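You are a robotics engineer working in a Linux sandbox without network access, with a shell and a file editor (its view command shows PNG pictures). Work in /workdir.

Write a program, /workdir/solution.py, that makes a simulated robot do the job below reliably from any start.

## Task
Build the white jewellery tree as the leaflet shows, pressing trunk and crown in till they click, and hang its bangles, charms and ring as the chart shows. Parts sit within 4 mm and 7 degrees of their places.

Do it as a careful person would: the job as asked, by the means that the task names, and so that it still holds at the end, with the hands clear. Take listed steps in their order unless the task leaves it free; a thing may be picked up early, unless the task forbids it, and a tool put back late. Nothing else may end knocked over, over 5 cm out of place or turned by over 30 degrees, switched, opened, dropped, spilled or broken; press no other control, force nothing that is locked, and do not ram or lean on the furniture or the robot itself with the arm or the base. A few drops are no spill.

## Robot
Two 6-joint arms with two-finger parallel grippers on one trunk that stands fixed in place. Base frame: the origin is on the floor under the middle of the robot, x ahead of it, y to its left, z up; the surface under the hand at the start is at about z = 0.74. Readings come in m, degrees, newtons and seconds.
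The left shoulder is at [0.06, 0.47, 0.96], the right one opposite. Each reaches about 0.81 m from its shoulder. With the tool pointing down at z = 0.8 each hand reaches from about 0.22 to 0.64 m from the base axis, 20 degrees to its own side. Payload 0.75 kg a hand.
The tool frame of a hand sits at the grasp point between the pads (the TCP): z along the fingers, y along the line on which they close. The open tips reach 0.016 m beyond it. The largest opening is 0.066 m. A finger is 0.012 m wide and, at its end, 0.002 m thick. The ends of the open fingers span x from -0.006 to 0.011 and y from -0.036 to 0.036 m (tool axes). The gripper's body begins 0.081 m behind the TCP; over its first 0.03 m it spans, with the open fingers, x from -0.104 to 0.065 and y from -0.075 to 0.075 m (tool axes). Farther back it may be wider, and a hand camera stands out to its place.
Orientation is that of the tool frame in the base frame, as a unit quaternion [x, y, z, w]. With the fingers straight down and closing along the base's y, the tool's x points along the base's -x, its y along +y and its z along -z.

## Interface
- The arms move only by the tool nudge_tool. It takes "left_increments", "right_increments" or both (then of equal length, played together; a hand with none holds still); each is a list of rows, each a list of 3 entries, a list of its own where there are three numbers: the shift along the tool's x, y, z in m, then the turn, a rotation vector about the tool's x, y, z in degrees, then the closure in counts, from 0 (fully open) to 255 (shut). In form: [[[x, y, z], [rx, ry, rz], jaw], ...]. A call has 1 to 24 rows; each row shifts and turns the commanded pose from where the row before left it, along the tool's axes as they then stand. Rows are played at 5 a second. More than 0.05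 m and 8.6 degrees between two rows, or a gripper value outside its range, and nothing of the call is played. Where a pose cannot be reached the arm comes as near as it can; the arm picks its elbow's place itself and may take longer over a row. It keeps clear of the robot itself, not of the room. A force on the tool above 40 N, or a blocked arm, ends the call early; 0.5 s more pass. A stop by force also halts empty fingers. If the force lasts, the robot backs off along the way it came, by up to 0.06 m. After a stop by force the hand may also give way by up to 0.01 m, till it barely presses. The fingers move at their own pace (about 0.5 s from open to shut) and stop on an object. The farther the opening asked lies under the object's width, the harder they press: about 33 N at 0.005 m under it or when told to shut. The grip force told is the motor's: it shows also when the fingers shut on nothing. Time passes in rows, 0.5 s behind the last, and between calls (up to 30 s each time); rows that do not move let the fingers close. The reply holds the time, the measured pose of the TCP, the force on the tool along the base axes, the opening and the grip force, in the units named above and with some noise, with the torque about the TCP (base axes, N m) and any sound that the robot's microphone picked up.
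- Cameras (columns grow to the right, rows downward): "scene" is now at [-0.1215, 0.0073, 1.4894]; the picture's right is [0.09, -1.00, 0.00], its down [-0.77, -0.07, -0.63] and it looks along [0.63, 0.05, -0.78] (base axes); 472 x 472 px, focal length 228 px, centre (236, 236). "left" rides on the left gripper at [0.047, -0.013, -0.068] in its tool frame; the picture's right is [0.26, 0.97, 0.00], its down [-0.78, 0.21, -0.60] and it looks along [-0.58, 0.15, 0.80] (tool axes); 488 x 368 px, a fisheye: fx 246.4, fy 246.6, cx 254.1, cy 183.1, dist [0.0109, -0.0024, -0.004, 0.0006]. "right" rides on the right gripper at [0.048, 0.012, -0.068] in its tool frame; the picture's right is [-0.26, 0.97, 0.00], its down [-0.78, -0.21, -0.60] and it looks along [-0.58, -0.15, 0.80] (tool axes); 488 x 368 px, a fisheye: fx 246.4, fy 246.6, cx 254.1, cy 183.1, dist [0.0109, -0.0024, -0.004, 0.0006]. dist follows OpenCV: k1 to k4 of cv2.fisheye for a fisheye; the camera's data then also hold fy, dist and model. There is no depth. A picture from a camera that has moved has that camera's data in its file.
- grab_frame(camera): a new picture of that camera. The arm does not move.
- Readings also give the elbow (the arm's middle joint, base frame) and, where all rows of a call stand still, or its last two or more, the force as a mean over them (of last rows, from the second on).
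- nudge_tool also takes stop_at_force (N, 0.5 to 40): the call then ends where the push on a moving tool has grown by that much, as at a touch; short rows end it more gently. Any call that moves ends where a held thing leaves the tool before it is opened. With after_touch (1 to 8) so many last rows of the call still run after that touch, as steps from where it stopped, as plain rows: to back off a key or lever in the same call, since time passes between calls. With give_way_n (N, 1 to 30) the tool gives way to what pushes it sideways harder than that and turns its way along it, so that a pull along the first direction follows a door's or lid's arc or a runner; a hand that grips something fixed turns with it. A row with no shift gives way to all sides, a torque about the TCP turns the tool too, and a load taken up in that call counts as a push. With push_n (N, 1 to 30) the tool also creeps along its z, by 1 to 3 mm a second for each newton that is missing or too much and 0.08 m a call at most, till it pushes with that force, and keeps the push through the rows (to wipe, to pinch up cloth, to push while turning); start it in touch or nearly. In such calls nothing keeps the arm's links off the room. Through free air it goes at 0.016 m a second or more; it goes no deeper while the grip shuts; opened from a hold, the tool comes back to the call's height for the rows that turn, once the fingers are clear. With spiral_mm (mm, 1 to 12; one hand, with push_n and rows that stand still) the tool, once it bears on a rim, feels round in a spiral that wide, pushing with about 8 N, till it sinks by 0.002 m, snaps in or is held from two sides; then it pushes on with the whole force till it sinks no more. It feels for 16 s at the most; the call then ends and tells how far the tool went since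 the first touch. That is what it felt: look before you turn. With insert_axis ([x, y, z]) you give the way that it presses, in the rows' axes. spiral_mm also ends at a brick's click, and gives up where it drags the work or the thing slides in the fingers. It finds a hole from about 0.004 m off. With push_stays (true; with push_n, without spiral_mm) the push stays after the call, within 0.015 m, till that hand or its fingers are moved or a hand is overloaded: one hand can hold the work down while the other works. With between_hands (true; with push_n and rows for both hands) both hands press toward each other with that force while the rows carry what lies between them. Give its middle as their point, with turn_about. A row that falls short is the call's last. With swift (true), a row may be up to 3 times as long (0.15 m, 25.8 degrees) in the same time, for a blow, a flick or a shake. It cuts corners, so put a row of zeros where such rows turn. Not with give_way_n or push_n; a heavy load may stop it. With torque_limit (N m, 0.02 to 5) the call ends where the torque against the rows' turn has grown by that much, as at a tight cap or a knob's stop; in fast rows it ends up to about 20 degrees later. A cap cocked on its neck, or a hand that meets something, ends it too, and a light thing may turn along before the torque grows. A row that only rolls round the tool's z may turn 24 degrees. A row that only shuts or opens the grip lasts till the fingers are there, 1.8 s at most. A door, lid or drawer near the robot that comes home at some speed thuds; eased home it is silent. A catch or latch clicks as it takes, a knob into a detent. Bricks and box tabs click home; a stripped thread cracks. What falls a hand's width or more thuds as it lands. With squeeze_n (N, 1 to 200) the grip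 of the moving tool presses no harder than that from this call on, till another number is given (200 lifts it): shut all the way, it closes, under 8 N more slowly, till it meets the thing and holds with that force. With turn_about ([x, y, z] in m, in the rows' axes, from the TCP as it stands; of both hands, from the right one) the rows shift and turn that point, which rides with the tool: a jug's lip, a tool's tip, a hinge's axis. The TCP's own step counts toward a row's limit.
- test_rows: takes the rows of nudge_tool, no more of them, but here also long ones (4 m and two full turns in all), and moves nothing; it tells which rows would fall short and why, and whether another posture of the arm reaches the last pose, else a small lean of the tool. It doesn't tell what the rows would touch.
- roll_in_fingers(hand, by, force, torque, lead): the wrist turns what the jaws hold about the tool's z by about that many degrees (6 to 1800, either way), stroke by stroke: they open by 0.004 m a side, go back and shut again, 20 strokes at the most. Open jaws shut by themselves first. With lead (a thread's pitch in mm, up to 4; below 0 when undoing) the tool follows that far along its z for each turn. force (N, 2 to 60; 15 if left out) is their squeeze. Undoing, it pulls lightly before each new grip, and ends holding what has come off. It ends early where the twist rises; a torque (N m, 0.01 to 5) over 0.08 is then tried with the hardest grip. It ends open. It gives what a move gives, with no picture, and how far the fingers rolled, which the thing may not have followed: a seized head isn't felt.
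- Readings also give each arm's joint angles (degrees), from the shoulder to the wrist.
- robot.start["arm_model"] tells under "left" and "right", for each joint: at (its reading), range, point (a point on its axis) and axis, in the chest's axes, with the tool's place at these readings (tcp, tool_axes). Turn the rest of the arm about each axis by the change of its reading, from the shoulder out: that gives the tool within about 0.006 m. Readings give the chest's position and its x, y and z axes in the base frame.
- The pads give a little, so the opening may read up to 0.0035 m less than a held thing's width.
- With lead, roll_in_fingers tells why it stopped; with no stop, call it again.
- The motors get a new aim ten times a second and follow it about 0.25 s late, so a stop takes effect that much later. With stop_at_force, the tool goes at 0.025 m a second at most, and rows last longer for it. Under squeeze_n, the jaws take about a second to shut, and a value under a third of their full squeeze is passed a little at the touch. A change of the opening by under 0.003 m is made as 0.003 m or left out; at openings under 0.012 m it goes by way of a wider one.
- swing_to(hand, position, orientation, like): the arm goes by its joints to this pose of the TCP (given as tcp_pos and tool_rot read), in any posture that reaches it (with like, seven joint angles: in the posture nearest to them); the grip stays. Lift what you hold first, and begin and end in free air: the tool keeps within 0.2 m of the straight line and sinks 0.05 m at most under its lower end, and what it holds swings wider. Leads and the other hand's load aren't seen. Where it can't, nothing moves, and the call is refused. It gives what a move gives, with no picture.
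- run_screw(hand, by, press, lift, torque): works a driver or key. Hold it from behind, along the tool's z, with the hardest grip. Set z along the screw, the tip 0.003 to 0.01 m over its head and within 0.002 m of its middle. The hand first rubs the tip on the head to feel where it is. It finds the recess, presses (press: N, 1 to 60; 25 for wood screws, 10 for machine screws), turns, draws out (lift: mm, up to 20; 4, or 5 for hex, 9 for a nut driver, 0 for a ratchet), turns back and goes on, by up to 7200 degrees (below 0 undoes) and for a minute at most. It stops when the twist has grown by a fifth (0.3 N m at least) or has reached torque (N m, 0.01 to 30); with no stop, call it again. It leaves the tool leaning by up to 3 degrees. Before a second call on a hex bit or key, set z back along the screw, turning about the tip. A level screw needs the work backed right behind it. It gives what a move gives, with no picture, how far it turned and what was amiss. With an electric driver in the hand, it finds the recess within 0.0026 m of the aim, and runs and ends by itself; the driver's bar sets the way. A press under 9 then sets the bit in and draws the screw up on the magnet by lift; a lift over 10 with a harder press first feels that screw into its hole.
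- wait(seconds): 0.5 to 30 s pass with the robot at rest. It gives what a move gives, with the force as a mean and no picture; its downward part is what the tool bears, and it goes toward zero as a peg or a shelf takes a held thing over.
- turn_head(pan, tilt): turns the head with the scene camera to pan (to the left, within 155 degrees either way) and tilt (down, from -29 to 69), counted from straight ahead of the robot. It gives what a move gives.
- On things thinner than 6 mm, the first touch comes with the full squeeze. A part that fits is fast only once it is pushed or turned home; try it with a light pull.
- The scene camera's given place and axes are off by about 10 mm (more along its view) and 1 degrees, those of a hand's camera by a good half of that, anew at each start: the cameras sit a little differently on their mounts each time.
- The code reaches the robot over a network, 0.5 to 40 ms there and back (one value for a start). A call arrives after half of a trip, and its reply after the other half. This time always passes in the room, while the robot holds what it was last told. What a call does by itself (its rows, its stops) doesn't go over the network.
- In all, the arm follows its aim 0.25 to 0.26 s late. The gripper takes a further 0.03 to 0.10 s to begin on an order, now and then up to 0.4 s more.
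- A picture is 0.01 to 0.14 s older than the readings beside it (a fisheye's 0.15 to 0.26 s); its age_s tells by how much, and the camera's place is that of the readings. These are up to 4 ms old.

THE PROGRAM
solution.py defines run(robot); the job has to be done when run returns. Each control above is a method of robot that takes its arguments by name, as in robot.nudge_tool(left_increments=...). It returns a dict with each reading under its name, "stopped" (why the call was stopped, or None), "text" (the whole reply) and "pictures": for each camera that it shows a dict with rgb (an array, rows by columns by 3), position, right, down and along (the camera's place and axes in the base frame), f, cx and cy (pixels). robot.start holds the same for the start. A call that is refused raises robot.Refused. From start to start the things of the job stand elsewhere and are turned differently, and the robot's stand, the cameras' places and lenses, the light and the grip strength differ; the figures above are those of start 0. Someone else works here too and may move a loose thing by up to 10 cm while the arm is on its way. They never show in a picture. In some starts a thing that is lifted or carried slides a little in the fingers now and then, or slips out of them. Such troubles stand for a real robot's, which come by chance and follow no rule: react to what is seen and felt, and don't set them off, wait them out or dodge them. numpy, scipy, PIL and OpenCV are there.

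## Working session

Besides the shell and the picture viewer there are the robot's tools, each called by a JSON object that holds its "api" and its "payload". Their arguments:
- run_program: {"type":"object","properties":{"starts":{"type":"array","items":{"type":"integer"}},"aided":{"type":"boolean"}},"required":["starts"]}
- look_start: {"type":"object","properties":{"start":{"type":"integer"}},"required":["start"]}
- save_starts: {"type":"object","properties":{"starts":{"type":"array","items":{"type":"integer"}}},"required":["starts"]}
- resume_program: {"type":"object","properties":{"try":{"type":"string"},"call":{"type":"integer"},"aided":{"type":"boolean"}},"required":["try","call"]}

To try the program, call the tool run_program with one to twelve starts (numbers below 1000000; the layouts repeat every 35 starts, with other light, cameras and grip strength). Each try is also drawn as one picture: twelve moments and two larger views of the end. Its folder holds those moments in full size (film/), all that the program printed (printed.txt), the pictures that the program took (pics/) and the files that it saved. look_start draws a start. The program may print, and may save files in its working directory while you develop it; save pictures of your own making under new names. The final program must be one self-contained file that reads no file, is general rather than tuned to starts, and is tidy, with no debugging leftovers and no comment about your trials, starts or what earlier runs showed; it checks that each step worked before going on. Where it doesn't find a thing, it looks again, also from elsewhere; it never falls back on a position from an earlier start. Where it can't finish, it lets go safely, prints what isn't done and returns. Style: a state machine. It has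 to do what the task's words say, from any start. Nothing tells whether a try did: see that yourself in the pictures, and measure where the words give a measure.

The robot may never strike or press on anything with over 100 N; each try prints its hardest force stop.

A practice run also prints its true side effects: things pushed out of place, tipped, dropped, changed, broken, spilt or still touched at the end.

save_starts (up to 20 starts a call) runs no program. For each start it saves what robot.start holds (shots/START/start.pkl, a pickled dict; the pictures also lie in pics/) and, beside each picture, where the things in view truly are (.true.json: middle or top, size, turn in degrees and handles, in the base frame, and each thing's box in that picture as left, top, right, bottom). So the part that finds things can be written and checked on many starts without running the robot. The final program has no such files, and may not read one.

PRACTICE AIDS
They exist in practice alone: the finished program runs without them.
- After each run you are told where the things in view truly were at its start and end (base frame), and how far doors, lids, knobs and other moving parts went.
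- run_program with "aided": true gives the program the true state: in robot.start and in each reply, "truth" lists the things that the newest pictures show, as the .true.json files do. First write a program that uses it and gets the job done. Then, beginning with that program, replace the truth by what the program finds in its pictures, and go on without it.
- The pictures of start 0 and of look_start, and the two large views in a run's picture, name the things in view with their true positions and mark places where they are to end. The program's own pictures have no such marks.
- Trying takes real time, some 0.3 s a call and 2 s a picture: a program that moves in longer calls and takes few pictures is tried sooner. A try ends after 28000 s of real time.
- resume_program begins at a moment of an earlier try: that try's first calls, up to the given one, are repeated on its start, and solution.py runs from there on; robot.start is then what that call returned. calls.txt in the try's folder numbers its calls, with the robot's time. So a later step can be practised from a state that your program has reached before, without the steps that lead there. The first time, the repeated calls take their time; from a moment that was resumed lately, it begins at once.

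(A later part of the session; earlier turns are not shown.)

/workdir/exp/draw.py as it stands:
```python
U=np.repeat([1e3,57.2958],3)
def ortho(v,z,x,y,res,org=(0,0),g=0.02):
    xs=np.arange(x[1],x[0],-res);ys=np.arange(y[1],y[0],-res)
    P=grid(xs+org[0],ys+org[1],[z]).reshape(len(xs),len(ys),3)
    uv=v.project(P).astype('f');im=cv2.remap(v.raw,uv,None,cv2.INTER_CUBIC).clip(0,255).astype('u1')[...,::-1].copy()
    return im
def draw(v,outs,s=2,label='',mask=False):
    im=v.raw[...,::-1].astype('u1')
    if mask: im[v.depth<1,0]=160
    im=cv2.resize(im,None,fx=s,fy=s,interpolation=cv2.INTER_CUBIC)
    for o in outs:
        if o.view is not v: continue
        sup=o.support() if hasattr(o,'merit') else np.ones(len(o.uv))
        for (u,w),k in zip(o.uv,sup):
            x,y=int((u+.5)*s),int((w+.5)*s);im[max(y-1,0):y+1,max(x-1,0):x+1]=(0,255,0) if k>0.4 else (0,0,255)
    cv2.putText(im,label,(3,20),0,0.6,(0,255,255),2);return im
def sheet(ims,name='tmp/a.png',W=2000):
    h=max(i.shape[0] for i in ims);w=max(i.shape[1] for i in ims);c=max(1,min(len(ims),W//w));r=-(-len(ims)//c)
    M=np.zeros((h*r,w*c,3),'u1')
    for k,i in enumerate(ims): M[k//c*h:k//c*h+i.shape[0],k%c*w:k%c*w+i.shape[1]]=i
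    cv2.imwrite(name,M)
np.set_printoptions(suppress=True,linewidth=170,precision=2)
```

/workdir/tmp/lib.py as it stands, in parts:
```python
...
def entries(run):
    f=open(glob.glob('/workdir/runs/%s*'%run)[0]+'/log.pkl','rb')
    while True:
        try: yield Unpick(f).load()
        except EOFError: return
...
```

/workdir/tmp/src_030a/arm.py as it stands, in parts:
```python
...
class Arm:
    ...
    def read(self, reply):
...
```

```bash
cd /workdir; n=$(grep -m1 SETBACK runs/032_start107/out.txt | awk '{print $1}'); awk -v n=$n '$1>=n-22 && $1<=n+45' runs/032_start107/out.txt | grep -v "locate camera" | sed 's/ wall.*//' | cut -c1-190 | head -70; python3 - <<EOF
exec(open('tmp/lib.py').read())
for e in entries('032_start107'):
    if e['n'] in ($n-1,$n-2) and isinstance(e['rep'],dict): print(e['n'],e['name'],e['args'],e['rep']['text'][:700])
    if e['n']>$n: break
EOF
```

```text
  99  217.4 locate long trunk blur 1.5 share 0.70 w 210 True  [ 0.03  0.63 -0.05  0.49  0.05 -0.01] [0.21 0.13 0.05 0.13 0.18 0.18] | 0.91/104
  99  217.4 slid [ 0.02 -0.09  0.1  -0.1  -0.77  0.48]
  99  217.4 at [ 0.21  0.07 15.49] tilt 0.3 3.0 0.0
 100  218.5 settle left [-0.21 -0.07 -2.   -0.05  0.16  0.06] step [-0.04  0.11  0.  ] got [-0.02 -0.02  0.1 ] lead [-0.18 -0.23 -0.96  0.09 -0.19 -0.32] [0. 1. 0.]
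 102  218.5 locate long trunk blur 1.5 share 0.70 w 210 True  [-0.05  0.56 -0.04  0.44  0.09  0.06] [0.2  0.13 0.05 0.12 0.18 0.18] | 0.91/104
 102  218.5 slid [ 0.02 -0.09  0.07 -0.16 -0.74  0.43]
 102  218.5 at [ 0.29 -0.34 15.11] tilt 0.3 1.2 1.0
 103  220.7 settle left [-0.29  0.34 -2.    0.1   0.16  0.01] step [-0.04  0.12  0.  ] got [-0.11  0.09 -0.03] lead [-0.07 -0.19 -0.93  0.12 -0.09 -0.32] [0. 0. 0.]
 105  220.7 locate long trunk blur 1.5 share 0.71 w 207 True  [-0.15  0.62 -0.03  0.5   0.16  0.06] [0.2  0.13 0.05 0.12 0.18 0.18] | 0.92/106
 105  220.7 slid [ 0.01 -0.1   0.07 -0.17 -0.64  0.49]
 105  220.7 at [ 0.7   0.18 13.78] tilt 0.2 4.6 0.0
 106  223.0 settle left [-0.7  -0.17 -2.    0.09  0.02  0.01] step [0.07 0.19 0.  ] got [ 0.02  0.18 -0.26] lead [ 0.16 -0.35 -0.67 -0.43  0.01  0.01] [0. 0. 0.]
 108  223.0 locate long trunk blur 1.5 share 0.70 w 205 True  [ 0.22  0.76 -0.05  0.61 -0.17 -0.06] [0.21 0.13 0.05 0.13 0.19 0.18] | 0.91/108
 108  223.0 slid [ 0.06 -0.12 -0.01 -0.08 -0.88  0.59]
 108  223.0 at [-0.02 -0.31 11.91] tilt 0.3 3.3 0.0
 109  225.4 settle left [ 0.02  0.31 -2.    0.15 -0.03  0.04] step [0.01 0.23 0.  ] got [0.05 0.15 0.2 ] lead [ 0.12 -0.29 -0.87 -0.26  0.11 -0.05] [0. 0. 0.]
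 111  225.4 locate long trunk blur 1.5 share 0.70 w 204 True  [ 0.46  0.87 -0.07  0.7  -0.31  0.01] [0.21 0.13 0.05 0.13 0.19 0.18] | 0.91/108
 111  225.4 slid [ 0.08 -0.13  0.04 -0.17 -1.27  0.63]
 111  225.4 at [ 0.16 -0.28  9.63] tilt 0.4 0.3 0.0
 112  226.5 settle left [-0.08  0.14 -3.   -0.    0.11  0.05] step [-0.04  0.24  0.  ] got [-0.05  0.03  0.29] lead [-0.11 -0.15 -1.16 -0.23  0.12 -0.29] [0. 1. 0.]
 114  226.5 locate long trunk blur 1.5 share 0.71 w 201 True  [ 0.22  0.81 -0.08  0.68 -0.14 -0.1 ] [0.22 0.13 0.05 0.13 0.19 0.18] | 0.90/109
 114  226.5 slid [ 0.08 -0.15  0.01 -0.06 -1.49  0.66]
 114  226.5 at [ 0.2  -0.27  7.43] tilt 0.5 0.0 1.0
 114  226.5 ===== PRESS long trunk
 115  227.6 pushed 2 [-0.26  0.24  2.02] [-8.4, 13.7, 5.6] 0.0202
 116  228.4 pushed 6 [-0.11  0.11  1.76] [-4.3, 6.7, 10.9] 0.0202
 117  229.3 pushed 10 [ 0.09 -0.06  1.64] [-0.7, 0.5, 14.8] 0.0202
 118  230.2 pushed 14 [ 0.34 -0.44  1.53] [1.3, -1.9, 17.7] 0.0202
 119  231.0 REPLY {'heard': 'snap'}
 120  231.7 
 120  231.7 SETBACK PRESS the left arm has fallen short
 120  231.7 ===== RECOVER long trunk
 122  234.0 settle left [0. 0. 5. 0. 0. 0.] step [ 0.02 -0.49  0.  ] got [ 0.   -0.09  0.02] lead [ 0.15 -3.32 -0.37 -0.11  0.17 -0.2 ] [1. 1. 0.]
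 122  234.0 drawn [-0.57  0.22  0.06] 0.2 [6.9, -7.9, -6.5]
 123  236.1 settle left [ 0.98 -0.37  5.   -0.01 -0.12 -0.04] step [-0.02 -0.42  0.  ] got [-0.03 -0.26 -0.03] lead [-0.09 -3.44 -0.34 -1.11  0.24  0.42] [0. 1. 0.]
 123  236.1 drawn [-2.25  0.72  0.08] 1.0 [4.9, -9.6, -9.8]
 124  238.2 settle left [ 3.82 -1.23  5.   -0.06 -0.6  -0.1 ] step [-0.12 -0.17  0.  ] got [-0.05 -0.04  0.06] lead [-0.22 -3.41 -0.4  -1.71  0.13  0.62] [0. 2. 0.]
 124  238.2 drawn [-1.8   0.28  0.12] 1.0 [3.7, -6.8, -9.8]
 125  240.3 settle left [ 3.06 -0.47  5.    0.05 -0.59 -0.05] step [-0.04 -0.17  0.  ] got [ 0.   -0.04  0.36] lead [-0.2  -3.56 -0.75 -1.39  0.17  0.12] [1. 3. 0.]
 125  240.3 drawn [-1.05  0.45  0.16] 0.6 [6.8, -12.4, -12.7]
 126  242.4 settle left [ 1.79 -0.77  5.    0.05 -0.34  0.02] step [-0.   -0.29  0.  ] got [-0.03 -0.03 -0.19] lead [-0.17 -3.83 -0.56 -1.86  0.26  0.64] [1. 4. 0.]
 126  242.4 drawn [-1.58  0.32  0.14] 0.9 [-1.5, 0.5, -12.5]
 127  244.5 settle left [ 2.69 -0.55  5.    0.03 -0.56  0.02] step [-0.01 -0.18  0.  ] got [-0.04 -0.04  0.02] lead [-0.14 -3.86 -0.59 -1.98  0.26  0.55] [1. 5. 0.]
 127  244.5 drawn [-1.02  0.45  0.71] 0.9 [2.6, -6.1, -13.1]
 128  246.6 settle left [ 1.73 -0.77  5.    0.15 -0.51 -0.05] step [ 0.07 -0.2   0.  ] got [ 0.07 -0.06  0.27] lead [ 0.11 -4.02 -0.86 -1.66  0.31  0.18] [0. 6. 0.]
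 128  246.6 drawn [-1.28  0.38  0.74] 0.6 [4.5, -6.9, -14.5]
 130  249.1 travel left [ 60.66  61.49  51.93 -89.03  63.53 110.22] [ 0.01 -0.07  0.38  0.33 -0.32  0.18] [ 1. -1.  1.] [ 0.15 -3.07  0.13] miss 3.0
 131  250.8 travel left [ 61.44  54.11  62.45 -90.3   64.09 113.77] [-0.03  0.14 -0.18  0.7  -0.25 -0.16] [ 1. -1.  1.] [ 0.15 -2.98  0.13] miss 2.8
 132  251.8 
 132  251.8 SETBACK RECOVER the long trunk does not come out
 132  251.8 ===== RECOVER long trunk
 132  251.8 ===== FIND long trunk
 132  251.8 vantage left 6.8
 134  259.2 stay left [ 58.88  54.64  50.16 -47.61  58.16 -99.18] [ 0.02 -0.19  0.33  0.01  0.07  0.3 ] [1. 1. 1.] [ 0.15 -0.35  0.12] miss 1.2
 136  260.5 vantage left 8.2
 137  265.9 stay left [ 60.01  45.17  77.7  -82.8   44.6   66.89] [ 0.03  0.03  0.01  0.43  0.07 -0.27] [ 1. -1.  1.] [ 0.15 -2.86  0.13] miss 1.4
 138  265.9 vantage left 8.4
 140  273.1 stay left [  62.15   57.19   53.71  -62.51   61.42 -145.28] [ 0.03  0.04  0.    0.2  -0.11  0.07] [ 1.  1. -1.] [ 0.15 -0.34 -0.89] miss 1.3
 141  273.1 locate long trunk blur 5.7 share 0.65 w 473 True  [ 1.15  0.37 -1.06  0.44 -0.54  0.24] [0.13 0.08 0.06 0.07 0.11 0.1 ] |
 141  273.1 ===== PICK long trunk
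 141  273.1 plan left (1.6, 0) 0.0 home [ 0.  0. 40.]
 143  287.6 stay left [ 36.81  46.04  70.3   40.7   30.13 -60.68] [ 0.07 -0.41  0.1   0.4   0.06 -0.42] [ 1. -1. -1.] [ 0.15 -2.95 -0.93] miss 4.5
 144  287.6 locate long trunk blur 2.7 share 0.62 w 120 True  [ 0.21  0.26  0.17 -0.03 -0.16 -0.47] [0.23 0.38 0.19 0.15 0.15 0.16] |
 145  289.6 travel left [ 37.7   52.18  62.6   38.54  31.08 -58.09] [-0.   -0.21  0.39  0.37 -0.38 -0.59] [ 1.  1. -1.] [ 0.15 -0.35 -0.93] miss 0.7
 146  289.6 locate long trunk blur 3.2 share 0.53 w 96 True  [ 0.23 -0.35  0.02 -0.47 -0.28  0.09] [0.19 0.33 0.14 0.2  0.16 0.15] |
 147  291.3 travel left [ 38.35  56.32  57.53  37.72  31.   -56.64] [-0.02  0.01 -0.14 -0.11  0.05  0.06] [ 1.  1. -1.] [ 0.15 -0.36 -0.94] miss 0.9
 148  292.8 grip left 0.02 0.022 33.1 [ 0.46 -0.96 35.21]
 148  292.8 ===== DRAW long trunk
 149  293.7 settle left [0. 0. 5. 0. 0. 0.] step [-0.03 -0.51  0.  ] got [-0.04 -0.01  0.02] lead [-0.13 -3.39 -0.42 -0.29  0.24  0.27] [0. 1. 0.]
 149  293.7 drawn [-0.47  0.43 -0.24] 0.2 [11.4, -9.5, -8.1]
118 nudge_tool {'left_increments': [[[0.012209050147167777, 0.0013632132911851336, 0.0014908523046885391], [-0.13457556422426678, 1.00169424247096, 0.5658663368547312], 255], [[0, 0, 0], [0, 0, 0], 255]]} clock: 230.2
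left_tcp_pos: [0.5471, -0.0087, 0.867]
left_tool_rot: [-0.034, 0.776, 0.042, 0.628]
left_contact_force: [1.3, -1.9, 17.7]
left_ft_torque: [0.08, -0.03, -0.04]
left_opening: 0.0202
left_grip_force: 33.4
left_joint angles: [59.7, 67.9, 0.0, 43.5, -87.0, 63.4, 106.8]
left_elbow: [0.212, 0.2109, 1.018]
right_tcp_pos: [0.5666, -0.0952, 0.893]
right_tool_rot: [0.803, -0.33, -0.108, -0.484]
right_contact_force: [0.6, 0.7, -0.3]
right_ft_torque: [0.01, 0.04, 0.06]
right_opening: 0.0661
right_grip_force: 0.1
right_joint angles: [23.2, 44.6, 0.0, 72.7, 71.9, 49.5, -156.4]
right_elbow: [0.292, -0.3699, 1.1319]
left joints allow a turn about the tool's z of: [280.0, -60.0]
chest position: [
119 nudge_tool {'left_increments': [[[0.012380031405923697, 0.001547809101536967, 0.0016337046620760742], [-0.1563883102199494, 1.014065363299516, 0.589467179132155], 255], [[0, 0, 0], [0, 0, 0], 255]]} clock: 231.0
left_tcp_pos: [0.5472, -0.0089, 0.8656]
left_tool_rot: [-0.031, 0.775, 0.039, 0.631]
left_contact_force: [8.7, -14.2, 18.8]
left_ft_torque: [0.09, -0.29, 0.38]
left_opening: 0.0202
left_grip_force: 33.1
left_joint angles: [59.6, 67.7, 0.0, 44.4, -87.8, 63.0, 107.8]
left_elbow: [0.212, 0.2108, 1.0189]
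left hand out of reach, approached as far as the arm can: row 1 (row 1: joint 2 at its end (1 is at the shoulder); short by 0.007 m and 1.0 degrees)
right_tcp_pos: [0.5666, -0.0952, 0.893]
right_tool_rot: [0.803, -0.33, -0.108, -0.484]
right_contact_force: [1.3, 0.9, 0.0]
right_ft_torque: [0.01, 0.05, 0.06]
right_opening: 0.0661
right_grip_force: 0.1
right_joint angles: [23.2, 44.6,
```

```bash
cd /workdir && n=$(grep -m1 SETBACK runs/032_start117/out.txt | awk '{print $1}'); awk -v n=$n '$1>=n-32 && $1<=n+12' runs/032_start117/out.txt | grep -v "locate camera\|settle" | sed 's/ wall.*//' | cut -c1-170 | head -50;  awk -v n=$n '$1>=n+12 && $1<=n+150' runs/032_start117/out.txt | grep -E "=====|plan|grip|FOUND|SETB|pushed|REPLY" | sed 's/ wall.*//' | cut -c1-130 | head -40
```

```text
 145  304.0 stay left [ 38.21  33.82  88.29 -88.39 -41.57  51.  ] [ 0.12 -0.17  0.44 -0.01  0.12 -0.49] [-1.  1. -1.] [-0.15 -0.27 -0.91] miss 2.5
 145  304.0 ===== INSERT medium trunk
 147  304.0 locate medium trunk blur 3.1 share 0.51 w 162 True  [-0.19  0.26 -3.22 -0.02  0.43  1.46] [0.09 0.15 0.05 0.13 0.09 0.09] | 0.71/129
 147  304.0 slid [ 0.43  0.09  3.22 -0.68  0.2  -1.34]
 147  304.0 at [-0.49 -0.19 24.02] tilt 1.5 -2.7 0.0
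 150  305.9 locate medium trunk blur 2.7 share 0.51 w 162 True  [ 0.22  0.25  0.04  0.21 -0.16 -0.03] [0.09 0.15 0.05 0.14 0.09 0.09] | 0.70/130
 150  305.9 slid [-0.18 -0.07 -0.01  0.06 -0.26  0.02]
 150  305.9 at [ 0.12  0.9  19.09] tilt 0.5 2.5 0.0
 153  307.5 locate medium trunk blur 2.7 share 0.51 w 163 True  [-0.01  0.01 -0.04 -0.15  0.1  -0.  ] [0.09 0.15 0.05 0.13 0.09 0.09] | 0.73/123
 153  307.5 slid [-0.09 -0.    0.07 -0.03 -0.08  0.01]
 153  307.5 at [-0.62  0.19 16.24] tilt 0.1 0.8 0.0
 156  309.0 locate medium trunk blur 2.8 share 0.53 w 164 True  [-0.04 -0.01 -0.03 -0.09  0.08 -0.  ] [0.09 0.15 0.04 0.13 0.08 0.09] | 0.73/123
 156  309.0 slid [-0.02  0.02  0.04 -0.03  0.03  0.01]
 156  309.0 at [-0.87 -0.46 15.32] tilt 0.2 2.1 0.0
 159  310.6 locate medium trunk blur 2.8 share 0.48 w 163 True  [-0.03 -0.09 -0.01 -0.1   0.    0.04] [0.09 0.15 0.05 0.13 0.09 0.09] | 0.72/125
 159  310.6 slid [ 0.05  0.02  0.    0.03  0.12 -0.05]
 159  310.6 at [ 0.64 -0.62 15.04] tilt 0.3 2.7 0.0
 162  313.3 locate medium trunk blur 2.8 share 0.52 w 156 True  [ 0.1   0.12 -0.03  0.16 -0.1  -0.06] [0.09 0.15 0.04 0.14 0.09 0.09] | 0.73/122
 162  313.3 slid [-0.04 -0.02  0.04  0.03 -0.07  0.06]
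 162  313.3 at [-0.2  -0.44 10.47] tilt 0.4 1.9 0.0
 165  314.9 locate medium trunk blur 2.8 share 0.49 w 154 True  [ 0.21  0.37 -0.02  0.41 -0.26  0.01] [0.09 0.15 0.05 0.14 0.09 0.09] | 0.73/119
 165  314.9 slid [-0.15  0.    0.05  0.05 -0.55 -0.02]
 165  314.9 at [-0.11 -0.27  7.24] tilt 0.3 3.1 0.0
 165  314.9 ===== PRESS medium trunk
 166  316.6 pushed 2 [-0.41 -0.63  1.14] [-10.5, -10.4, 1.2] 0.0183
 167  317.5 pushed 6 [ 0.31 -0.17  0.75] [4.5, 3.0, 16.1] 0.0183
 168  318.5 pushed 10 [0.26 0.15 0.58] [3.1, 3.0, 20.3] 0.0183
 169  319.5 pushed 14 [0.15 0.05 0.17] [1.0, 0.1, 20.7] 0.0183
 170  320.4 pushed 18 [-0.4  -0.68 -2.1 ] [6.3, 5.3, 23.0] 0.0183
 171  321.3 pushed 22 [-1.48 -2.24 -9.  ] [3.7, 2.7, 20.7] 0.0185
 172  322.3 pushed 26 [ -2.54  -4.22 -16.25] [5.5, 4.3, 20.0] 0.0185
 173  323.2 pushed 30 [ -4.17  -6.46 -23.8 ] [2.1, 0.8, 18.3] 0.0185
 174  324.1 pushed 34 [ -4.36  -7.35 -25.3 ] [-2.1, -2.9, 17.0] 0.0185
 177  325.0 locate medium trunk blur 3.3 share 0.16 w 149 False  [ 0.63  1.76  1.53 -1.55  1.62 -0.76] [0.17 0.28 0.16 0.22 0.2  0.2 ] | 0.67/62
 177  325.0 
 177  325.0 SETBACK PRESS the medium trunk is not seen in the hand
 177  325.0 ===== RECOVER medium trunk
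 179  328.2 drawn [-0.07 -0.27  1.22] 0.2 [0.1, -0.4, -6.5]
 180  330.4 drawn [0.44 0.45 7.06] 0.3 [8.3, 7.2, -2.7]
 181  331.3 drawn [ 0.09 -0.15 10.28] 0.4 [3.9, 4.5, -2.9]
 182  332.2 drawn [-0.42 -0.56 11.16] 0.3 [4.1, 4.9, -5.0]
 183  334.3 drawn [-1.24  0.1  16.9 ] 0.5 [8.2, 7.3, -1.5]
 184  335.2 drawn [-0.05 -1.51 18.83] 0.6 [1.3, 2.3, -4.8]
 185  336.2 drawn [-0.92  0.51 22.87] 1.0 [8.0, 6.3, -1.4]
 186  337.1 drawn [ 0.75 -0.31 25.56] 1.3 [6.4, 6.2, -2.6]
 187  338.0 drawn [ 0.37  0.56 30.18] 1.7 [9.9, 9.1, -0.7]
 188  339.0 drawn [-1.51 -1.02 32.9 ] 1.3 [5.1, 5.1, -2.9]
 189  339.9 drawn [ 1.43  0.3  37.61] 2.2 [11.0, 11.2, -0.1]
 192  343.1 ===== INSPECT medium trunk
 200  363.3 SETBACK INSPECT the medium trunk is not seen in the hand
 200  363.3 ===== RECOVER medium trunk
 201  365.3 ===== FIND medium trunk
 225  411.9 ===== SET_DOWN medium trunk
 230  425.1 SETBACK SET_DOWN the medium trunk had to be put down
 230  425.1 ===== RECOVER medium trunk
 239  444.2 ===== FIND medium trunk
 261  490.6 FOUND medium trunk True 0.70 [-129.    -17.07   41.45] [-0.85  0.02  0.53]
 267  504.1 ===== PICK medium trunk
 267  504.1 plan right (1.3, 0) 0.0 home [-12.99   7.5   40.  ]
 274  527.6 grip right 0.0183 0.02054 33.0 [ 0.17  1.18 68.36]
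 274  527.6 ===== LIFT medium trunk
 277  531.6 ===== INSPECT medium trunk
 282  542.4 ===== BRING medium trunk
 285  555.5 ===== INSERT medium trunk
 308  565.9 ===== PRESS medium trunk
 309  567.0 pushed 2 [ 0.92 -0.95  1.23] [5.3, 1.3, 7.0] 0.0185
 310  568.0 pushed 6 [1.33 0.04 0.76] [5.0, 0.3, 13.4] 0.0185
 311  568.9 pushed 10 [ 1.51 -0.06  0.55] [5.1, 1.2, 18.1] 0.0185
 312  569.8 pushed 14 [ 1.67 -0.14  0.44] [2.0, 1.7, 20.3] 0.0183
 313  570.8 REPLY {'heard': 'snap'}
 313  570.8 pushed 18 [ 1.68 -0.92 -0.44] [2.2, 0.3, 22.9] 0.0185
 313  570.8 ===== RELEASE medium trunk
 318  577.3 ===== VERIFY medium trunk
 320  577.3 ===== CHOOSE medium trunk
 320  577.3 ===== PICK short trunk
 320  577.3 plan right (1.5, 0) 0.0 home [ 0.  0. 40.]
```

```bash
cd /workdir; ls; cat src/job.py
```

```text
__pycache__
exp
mk.py
pics
runs
shots
solution.py
src
start0
tmp


# ---------------------------------------------------------------- the job

State = enum.Enum("State", "BEGIN SURVEY CHOOSE FIND PICK DRAW LIFT INSPECT HAND_OVER BRING INSERT PRESS HANG "
                           "RELEASE VERIFY RECOVER PUT_BACK SET_DOWN REVIEW FINISH END")
MOST_SETBACKS, MOST_HANDOVERS, MOST_REVIEWS, MOST_ROUNDS = 8, 6, 8, 4


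class Job:
    """The state machine. Each state is a method that gives the next state or raises a Setback.

    BEGIN, SURVEY       find the tray, the signs and the loose parts
    CHOOSE, FIND        take the next part in the leaflet's order, and look at it closely
    PICK, DRAW, LIFT    grip it, and draw it from its socket or lift it from where it lies
    INSPECT, HAND_OVER  measure how it sits in the fingers, and change hands if need be
    BRING               carry it to its place, with the other hand's camera watching
    INSERT, PRESS       ease a peg into its socket, and press a catch home till it clicks
    HANG                thread a hoop onto its branch or spur
    RELEASE, VERIFY     let go, and see that the part sits
    RECOVER             after a setback: get clear and try anew
    PUT_BACK, SET_DOWN  lay the part where it was, or on a free place of the mat
    REVIEW, FINISH      look the whole tree over, and take the hands away

    A reckoning that breaks down on what the cameras show counts as a setback too.
    """

    def __init__(self, robot):
        self.scene, self.state, self.failed = Scene(robot), State.BEGIN, None
        self.part = self.grasp = self.turn = self.hold = self.last_place = self.mouth = None
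        self.setbacks = self.handovers = self.reviews = 0
        self.shunned, self.lifts, self.way_down = [], [], []
        self.early = self.shaken = self.reviewed = False

    def run(self):
        while self.state is not State.END:
            dev.checkpoint(self)
            try:
                self.state = getattr(self, self.state.name.lower())()
            except (Setback, ValueError, IndexError, cv2.error) as setback:
                dev.note("" if isinstance(setback, Setback) else "BUG " + traceback.format_exc())
                print(f"{self.state.name.lower()}: {setback}")
                dev.note("SETBACK", self.state.name, setback)
                self.setbacks += 1
                self.failed = self.failed if self.state is State.RECOVER else self.state
                self.state = State.RECOVER if self.setbacks < 2 * MOST_SETBACKS else State.END
        undone = [part.name for part in self.scene.parts if not part.placed]
        print("Not in place: " + ", ".join(undone) if undone else "The tree is built and hung.")

    # Getting to know the table

    def begin(self):
        scene = self.scene
        for arm in scene.arms:
            arm.ease()
            arm.travel([PARKED], stay=True)
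        view = scene.picture("scene")
        if not find_tray(scene, view):
            scene.arms[0].call(scene.robot.turn_head, pan=(0, 15, -15)[self.setbacks % 3], tilt=50)
            raise Setback("the tray is not in sight")
        dev.note("tray", scene.tray.T[:3, 3] * 1e3)
        view.set_balance(np.median(white_samples(view, scene.foot) + [np.ones(3)], 0))
        find_signs(scene, [view])
        for arm in scene.arms:
            arm.travel([rad([0, 8 - 4 * self.setbacks, 90, 0, 92, 0])], stay=True)
            if not find_mount(scene, arm):
                raise Setback(f"the {arm.hand} camera does not show its fingers")
            dev.note("mount", twist(inv(MOUNT[arm.hand]) @ arm.mount) * U)
        for part in scene.parts:
            part.found = part.presume_in_slot(scene.tray)
        return State.SURVEY

    def survey(self):
        scene = self.scene
        box = scene.tray.T[:3, 3] + WORKTOP + OUTSKIRTS * (self.failed is State.SURVEY and self.setbacks > 1)
        views = scan(scene, box, 0.26)
        dev.note("views", len(views), [arm.balance for arm in scene.arms])
        if self.part:
            rebase(scene, views)
        if not fit_signs(scene, views):
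            find_signs(scene, views)
            fit_signs(scene, views)
        for part in scene.parts:
            least = part.least_share + 0.06 if part is self.part else part.least_share if part.peg else 0.19
            if not part.placed:
                expected = part.found and part is not self.part or part.presume_in_slot(scene.tray)
                part.found = expected and refit(scene, views, part.doubt(1, 2), least) > 0
        hunt(scene, views, box)
        if self.part and not self.part.found:
            raise Setback(f"the {self.part.name} is nowhere to be seen")
        return State.FIND if self.part else State.CHOOSE

    # One part after the other

    def choose(self):
        """Take the next part in the leaflet's order, but first move aside any that it would shut in."""
        scene = self.scene
        self.setbacks, self.shunned, self.grasp, self.last_place = 0, [], None, None
        if scene.misfits > 2:
            rebase(scene)
        if self.shaken and self.reviews < MOST_REVIEWS:
            self.part = None
            return State.REVIEW
        waiting = [part for part in scene.parts if not part.placed and part.times_given_up < MOST_ROUNDS]
        for part in waiting:
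            part.support, part.seat = part.home
        due = min((part for part in waiting if part.support is scene.foot or part.support.placed),
                  key=lambda part: max(part.times_given_up - 2 * bool(part.peg), 0), default=None)
        shut_in = (part for part in waiting if due and due.peg and part is not due and part.found and not part.parent
                   and not part.times_given_up and part.middle[0] > scene.foot.T[0, 3] - 0.08
                   and any(Planner(scene, part, (), lenience).shut_in_by(due) for lenience in mm(0, 2.5)))
        self.part = next(shut_in, due)
        self.early = self.part is not due
        if self.part is None:
            return State.FINISH if self.reviewed or self.reviews >= MOST_REVIEWS else State.REVIEW
        self.reviewed = False
        return State.PICK if self.part.found and self.part.parent is scene.tray else State.FIND

    def find(self):
        part, arm = self.part, self.holder
        self.seek()
        if not arm:
            return State.PICK if part.found else State.SURVEY
        if not part.found:
            part.parent, part.local, part.found = arm.tool, inv(self.grasp["T"]), True
            return State.SET_DOWN
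        self.note_hold(arm)
        return State.INSPECT

    def pick(self):
        """Grip the part, or turn to a neighbour that is in the way of that."""
        part, self.handovers = self.part, 0
        for planner in map(self.planner, mm(0, 1.5, 3, 5)):
            choice = planner.plan(aside=self.early)
            if choice:
                break
            obstacle = not (self.early or planner.lenience) and planner.obstacle()
            if obstacle:
                self.part, self.shunned, self.early, obstacle.moved_aside = obstacle, [], True, True
                return State.FIND
        else:
            self.setbacks += 3
            raise Setback(f"no hand can take the {part.name}")
        dev.note("plan", choice[0].hand, dev.cost, planner.lenience, "home" if part.homeward else part.seat[:3, 3] * 1e3, choice[3][-1] * 1e3)
        (arm, grasp, q, self.lifts), mouth = choice, part.T[2, 3] if part.stands else None
        self.take(arm, grasp, q)
        arm.way_out, self.mouth = [shifted(arm.tool.T, lift) for lift in self.lifts], mouth
        return State.DRAW if mouth else State.LIFT

    def draw(self):
        """Ease the held part's peg out of its socket, where it would jam, and bring it into free air."""
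        part, arm = self.part, self.holder
        start, tip, moves = arm.tool.T, apply(part.local, -part.peg * EZ), [np.zeros(3)]
        while self.mouth and apply(arm.tool.T, tip)[2] < self.mouth + 0.001:
            if len(moves) > 7 and moves[-1][2] - moves[-8][2] < 0.002:
                if apply(arm.tool.T, tip)[2] > self.mouth - 0.006:
                    break
                part.attach(None)
                self.let_go(arm)
                raise Setback(f"the {part.name} does not come out")
            slow = len(moves) > 1 and moves[-1][2] - moves[-2][2] < 0.0015
            arm.correct(shifted(start, moves[-1] * [-0.7, -0.7, 1] + 0.005 * EZ), tip, 0.001 * slow)
            moves.append(apply(arm.tool.T, tip) - apply(start, tip))
            dev.note("drawn", (apply(arm.tool.T, tip) - apply(start, tip)) * 1e3, "%.1f" % gap(start, arm.tool.T)[1], arm.reply[arm.hand + "_contact_force"])
        self.mouth = None
        arm.withdraw()
        dev.note("rose", (arm.tool.T - start)[:3, 3] * 1e3, arm.reply[arm.hand + "_contact_force"])
        return State.INSPECT

    def lift(self):
        """Take the held part into free air, and note the way down, in case it catches on something."""
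        arm, self.way_down = self.holder, []
        while arm.way_out:
            self.way_down.insert(0, arm.tool.T)
            arm.glide(arm.way_out.pop(0), pace=0.007)
        arm.rest()
        dev.note("rose", (arm.tool.T - self.way_down[-1])[:3, 3] * 1e3, arm.reply[arm.hand + "_contact_force"])
        return State.INSPECT

    def inspect(self):
        """Hold the part up to the other hand's camera, to see just how it sits in the fingers."""
        scene, part, arm = self.scene, self.part, self.holder
        sights = part.telling_sights()
        scene.move(arm, self.planner(0).showing_place(arm, sights))
        scene.take_post(arm.other, part.marks, 0.13,
                        lambda lines: 7 * np.arccos((lines @ part.T[:3, :3] @ sights.T).max(1)) + lines[:, 2])
        self.check_hold(slip=3, unsure=part.hides_turn)
        self.note_hold(arm)
        dev.note("place cost %.1f" % self.placing_cost())
        return State.BRING if self.placing_cost() < 25 + 5 * max(self.handovers - 2, 0) else State.HAND_OVER

    def hand_over(self):
        scene, giver = self.scene, self.holder
        self.handovers += 1
        _, grasp, joints = self.planner(0.001).passing(giver, present_grasp(giver)[0])
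        if not joints or self.handovers > MOST_HANDOVERS:
            self.handovers, homeward = MOST_HANDOVERS - 2, self.part.homeward
            if self.placing_cost() < 60 or self.planner(0.003).divert() and self.placing_cost() < 60:
                return State.BRING
            return State.INSPECT if homeward and not self.part.homeward else State.SET_DOWN
        dev.note("pass", "%.1f" % _, *deg(joints).round())
        scene.move(giver, joints[0])
        self.take(giver.other, grasp, joints[1])
        self.let_go(giver)
        return State.INSPECT

    def bring(self):
        scene, part, arm = self.scene, self.part, self.holder
        _, form, q = self.planner(0.003).placing(arm, present_grasp(arm))
        self.turn = inv(part.goal) @ form[0]
        first = self.tool_for(part.way[0])
        scene.move(arm, arm.follow([blend(self.tool_for(part.way[-1]), first, s) for s in (0.3, 0.6, 1)], q[0])[-1])
        own, across = unit(part.goal[:3, 3] - arm.camera()[:3, 3]), arm.tool.T[:3, 1] * (not part.peg)
        stops = part.goal[:3, 3] + part.way @ part.support.T[:3, :3].T + 0.004 * EZ
        points = np.vstack([np.resize(stops, (18, 3)), part.marks])
        tools = [self.tool_for(offset) for a, b in itertools.pairwise(part.way[::-1]) for offset in (a, (a + b) / 2)]
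        coming = arm.follow(tools + [backed(tools[0], back) for back in (STANDOFF / 2, STANDOFF)])
        whim = 5 * unit(random.normal(size=3)) * (self.setbacks > 0)

        def dislike(sights):
            return (5 * np.abs(sights[:, :2] @ unit(own[:2])) + 6 * np.abs(sights[:, 2] + 0.45)
                    + 4 * (1 - np.abs(sights @ across)) + sights @ whim)

        scene.take_post(arm.other, points, 0.11 if part.peg else 0.15, dislike, 0, coming)
        return State.INSERT if part.peg else State.HANG

    def insert(self):
        part, arm = self.part, self.holder
        arm.heard_click, arm.way_out, heights, tip = False, [arm.tool.T], [], -part.peg * EZ
        for step in range(40):
            self.check_approach()
            *aside, height = self.offset()
            depth, tilt = part.peg - height, gap(part.T, part.goal @ self.turn)[1]
            dev.note("at", self.offset() * 1e3, "tilt %.1f" % tilt, arm.reply[arm.hand + "_contact_force"][2], arm.urge[1])
            balks = sum(earlier - height < 0.0008 for earlier in heights)
            over = norm(aside) < (0.005 if depth > 0.004 else 0.003)
            self.mouth = part.goal[2, 3] if over and depth > 0 else None
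            if over and height < (0.009 if part.clicks else np.interp(balks, (0, 3), (0.001, part.free_fall))):
                return State.PRESS if part.clicks else State.RELEASE
            if balks > 6 + 3 * (depth > 0.004) or step > 24 and depth < 0.0015:
                break
            if depth < -0.006 or not over or depth < 0.001 and (norm(aside) > 0.002 or tilt > 3):
                arm.settle(self.tool_for((part.peg + 0.0035) * EZ), 0.0013, apply(part.T, tip))
                heights = []
                continue
            if depth < 0.003:
                aim = self.tool_for((height - 0.002) * EZ, part.trial_twists[balks])
            else:
                aim = shifted(blend(arm.tool.T, self.tool_for(height * EZ), 0.5), -0.003 * EZ)
            stir = (0.0013 + 0.0003 * min(balks, 3)) * (0.0002 < depth < 0.003 or balks > 0)
            arm.correct(aim, apply(part.local, tip), stir, firm=bool(depth > 0.001 or balks))
            heights += [height] * bool(depth > -0.0025)
        raise Setback(f"the {part.name} does not go in")

    def press(self):
        part, arm = self.part, self.holder
        for force in range(2, 36, 4):
            if arm.heard_click:
                return State.RELEASE
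            arm.push(self.tool_for(max(self.offset()[2] - 0.004, 0) * EZ), -min(force, 30) * part.support.T[:3, 2])
            dev.note("pushed", force, self.offset() * 1e3, arm.reply[arm.hand + "_contact_force"], arm.opening)
        arm.rest()
        self.check_approach()
        if self.offset()[2] > 0.0008:
            raise Setback(f"the {part.name} does not click")
        return State.RELEASE

    def hang(self):
        part, arm = self.part, self.holder
        for k, offset in enumerate(part.way):
            self.check_approach()
            dev.note("at", self.offset() * 1e3)
            if k or norm(self.offset() - offset) > part.slack:
                arm.way_out.insert(0, arm.tool.T)
                within = min(part.slack, 0.002) if k == len(part.way) - 1 else part.slack
                arm.glide(self.tool_for(offset), within, part.T[:3, 3], pace=0.007)
        return State.RELEASE

    def release(self):
        part, arm = self.part, self.holder
        arm.rest()
        part.attach(part.support)
        self.let_go(arm)
        turns = self.turn @ part.symmetries
        part.local = part.seat @ turns[np.trace(turns, axis1=1, axis2=2).argmax()]
        return State.VERIFY

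    def verify(self):
        scene, part = self.scene, self.part
        part.doubt(*((1.5, 3) if part.peg else (4, 8)))
        if not scene.watch(part, *scene.arms) or not part.sits():
            self.seek()
        dev.note("VERIFY", part.name, part.found, part.sits(), self.offset() * 1e3, twist(inv(part.nearest_turn(part.goal)) @ part.T) * U)
        if not part.found or part.homeward and not part.sits():
            raise Setback(f"the {part.name} does not sit in its place")
        part.placed = part.homeward
        part.times_given_up += not (part.homeward or self.early)
        return State.CHOOSE

    # When something has gone wrong, and at the end

    def recover(self):
        scene, part, holder = self.scene, self.part, self.holder
        if holder:
            holder.rest(3)
            if holder.opening < 0.3 * self.grasp["width"] - 0.0005:
                holder.held, part.found, self.last_place, self.mouth = None, False, part.middle, None
        if self.failed in (State.DRAW, State.LIFT, State.INSERT, State.PRESS, State.HANG):
            self.shunned.append(self.grasp["T"])
        if self.holder and self.failed in (State.LIFT, State.PUT_BACK):
            return State.PUT_BACK
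        if self.holder and self.mouth:
            self.draw()
        for arm in scene.arms:
            if arm.jaw == 255 and not arm.held:
                arm.set_jaws(arm.opening + JAW_SLACK)
            arm.withdraw()
            if arm.heard_fall:
                arm.heard_fall, self.shaken, scene.misfits = False, True, 3
        spent = self.setbacks >= MOST_SETBACKS
        if part is None:
            return State.FINISH if spent else self.failed
        if scene.misfits > 2 or self.setbacks == 3:
            rebase(scene)
        if self.holder:
            if spent or self.setbacks % 3 == 0:
                return State.SET_DOWN if spent else State.HAND_OVER
            return State.FIND if self.failed is State.INSPECT else State.INSPECT
        part.times_given_up += spent
        if spent:
            return State.CHOOSE
        return State.SURVEY if self.failed is State.PICK and self.setbacks in (4, 5) else State.FIND

    def put_back(self):
        part, arm = self.part, self.holder
        part.snags.append(self.lifts[-1])
        arm.way_out = self.way_down
        arm.withdraw()
        part.attach(None)
        self.let_go(arm)
        raise Setback(f"the {part.name} had to be put back")

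    def set_down(self):
        part, arm = self.part, self.holder
        joints = self.planner(0).resting_place(arm)
        if joints is None:
            raise Setback(f"there is no room to put the {part.name} down")
        self.scene.move(arm, joints)
        arm.way_out = [arm.tool.T]
        arm.glide(shifted(arm.tool.T, -LIFT), pace=0.007)
        part.attach(None)
        self.let_go(arm, shifted(arm.tool.T, LIFT))
        raise Setback(f"the {part.name} had to be put down")

    def review(self):
        scene, views = self.scene, []
        self.reviews += 1
        for arm, height in itertools.product(scene.arms, (0.05, 0.15, 0.25)):
            points = scene.foot.T[:3, 3] + grid(mm(-50, 50), SIDE[arm.hand] * mm(0, -70, -140), height + mm(-50, 50))
            if scene.take_post(arm, points, 0.22, lambda sights: 6 * np.abs(sights[:, 2] + 0.3) - 3 * sights[:, 0]):
                views.append(scene.look(arm))
        amiss = []
        for part in [part for part in scene.parts if part.placed and not part.clicks]:
            plainly_right = refit(scene, views, part.doubt(1.5, 3), part.least_share) and part.sits()
            if not (plainly_right or examine(scene, part) and part.sits()):
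                amiss.append(part)
            dev.note("REVIEW", part.name, part.found, part.sits(), twist(inv(part.nearest_turn(part.goal)) @ part.T) * U)
        for part in amiss:
            part.placed = False
            if any(other.placed and other.support is part and other not in amiss for other in scene.parts):
                part.times_given_up = MOST_ROUNDS
        self.shaken, self.reviewed = False, True
        return State.CHOOSE

    def finish(self):
        for arm in self.scene.arms:
            self.scene.move(arm, PARKED)
        return State.END

    # Steps that the states share

    @property
    def holder(self):
        return self.scene.holder

    def planner(self, lenience):
        return Planner(self.scene, self.part, self.shunned, lenience)

    def placing_cost(self):
        return self.planner(0.003).placing(self.holder, present_grasp(self.holder))[0][0]

    def tool_for(self, offset, twisted=0):
        """The tool pose that holds the part at an offset from its place."""
        part = self.part
        return shifted(part.goal @ self.turn @ yawed(0, twisted), part.support.T[:3, :3] @ offset) @ inv(part.local)

    def offset(self):
        """How far the part, or the tip of its peg, is from its place, in the support's axes."""
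        part = self.part
        return (apply(part.T, -part.peg * EZ) - apply(part.goal, -part.peg * EZ)) @ part.support.T[:3, :3]

    def seek(self):
        """Look closely at the part; if it is not there, look all around that place."""
        scene, part = self.scene, self.part
        place, self.last_place = part.middle if part.found else self.last_place, None
        if not (part.found and examine(scene, part)) and place is not None:
            box = place + ([[-0.09], [0.09]] if self.holder else [[-0.13, -0.13, TABLE - place[2]], mm(130, 130, 30)])
            hunt(scene, scan(scene, box, 0.2), box)
            part.found = part.found and examine(scene, part)

    def note_hold(self, arm):
        self.part.attach(arm.tool)
        arm.held, arm.other.held, arm.way_out, self.hold = self.part, None, [], self.part.local

    def check_hold(self, beside=(), slip=1, unsure=False):
        """Measure the part in the hand, with both cameras. It turns about the closing axis, but hardly moves otherwise.

        An unsure part may also have any turn about its own axis.
        """
        part, pinch = self.part, self.holder.tool.T @ pose(PINCH)
        swivel = rotvec((part.local @ inv(self.hold))[:3, :3]) * EY
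        part.local = pose(PINCH, rot(swivel)) @ pose(-PINCH) @ self.hold
        part.doubt(0, (0, 0, 60 * unsure)).loosen(*slip * np.array([(0.6, 0.35, 0.6), (1, 1.8, 1)]), pinch)
        for support in beside:
            support.loosen(0.15, 0.3 * (support is not self.scene.foot), support.T)
        starts = np.outer(rad([-36, -18, 18, 36] * unsure), np.r_[0, 0, 0, EZ])
        if not self.scene.watch(part, *self.scene.arms, beside=beside, starts=starts, stray=2 + 6 / slip):
            raise Setback(f"the {part.name} is not seen in the hand")
        slid = twist(pose(-PINCH) @ part.local @ inv(self.hold) @ pose(PINCH))
        dev.note("slid", slid * U)
        if norm(slid[:3]) > 0.0025 or norm(slid[3::2]) > rad(5):
            self.hold = part.local

    def check_approach(self):
        """Measure the held part against its support."""
        part, arm = self.part, self.holder
        self.check_hold(beside=[part.support] * part.homeward)
        if part.homeward and part.support.share < 0.2:
            self.scene.misfits += 2
            raise Setback(f"the place of the {part.name} is not seen")
        last = self.tool_for(part.way[-1])
        if self.scene.space(arm, part, alone=True).hand_room(last[None], arm.opening)[0] < -0.003:
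            raise Setback(f"the {part.name} has turned too far in the fingers")

    def widest(self, arm, tool, width):
        """An opening for a grasp: of a few, one step less than the widest for which there is room."""
        tools, part = np.array([backed(tool, back) for back in (0, 0.015, 0.03)]), self.part
        openings = width + JAW_SLACK + mm(0, 6, 14, 20)
        spaces = self.scene.space(arm, part, alone=not arm.other.held), Space(arm, part.beads, [])
        room = np.array([[space.hand_room(tools, opening).min() for opening in openings] for space in spaces])
        fitting = np.cumprod((room >= np.minimum(room[:, :1], 0.007) - 0.0005).all(0)).sum()
        return min(openings[max(fitting - 2, 0)], FULL_OPENING)

    def take(self, arm, grasp, q):
        scene, part = self.scene, self.part
        try:
            arm.set_jaws(self.widest(arm, part.T @ grasp["T"], grasp["width"]), rest=0)
            scene.move(arm, arm.follow([backed(part.T @ grasp["T"], back) for back in (0.025, STANDOFF)], q)[-1])
            planned, arm.way_out = part.T @ grasp["T"], [arm.tool.T]
            for back, within in ((0.02, 0.003), (0, 0.0015)):
                if self.holder:
                    self.check_hold()
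                seen = self.holder or scene.watch(part.loosen(1, 1), arm)
                lay_flat(scene, part)
                target = part.T @ grasp["T"]
                if not seen or max(np.divide(gap(planned, target), (0.008, 10))) > 1:
                    raise Setback(f"the {part.name} is not where it was")
                arm.glide(backed(target, back), within, pace=0.008)
            arm.set_jaws(0, rest=0)
            arm.rest(4)
            dev.note("grip", arm.hand, arm.opening, grasp["width"], arm.reply[arm.hand + "_grip_force"], apply(grasp["T"], mm(3, 0, 9)) * 1e3)
            if not 0.5 * grasp["width"] - 0.0012 < arm.opening < grasp["width"] + 0.004:
                raise Setback(f"the fingers have missed the {part.name}")
        except Setback:
            self.shunned.append(grasp["T"])
            raise
        self.grasp = grasp
        self.note_hold(arm)

    def let_go(self, arm, clear=None):
        arm.held = self.mouth = None
        arm.set_jaws(self.widest(arm, arm.tool.T, arm.opening + 0.002), rest=2)
        arm.way_out = self.planner(0).way_back(arm) if clear is None else [clear]
        arm.withdraw()


def run(robot):
    Job(robot).run()
```

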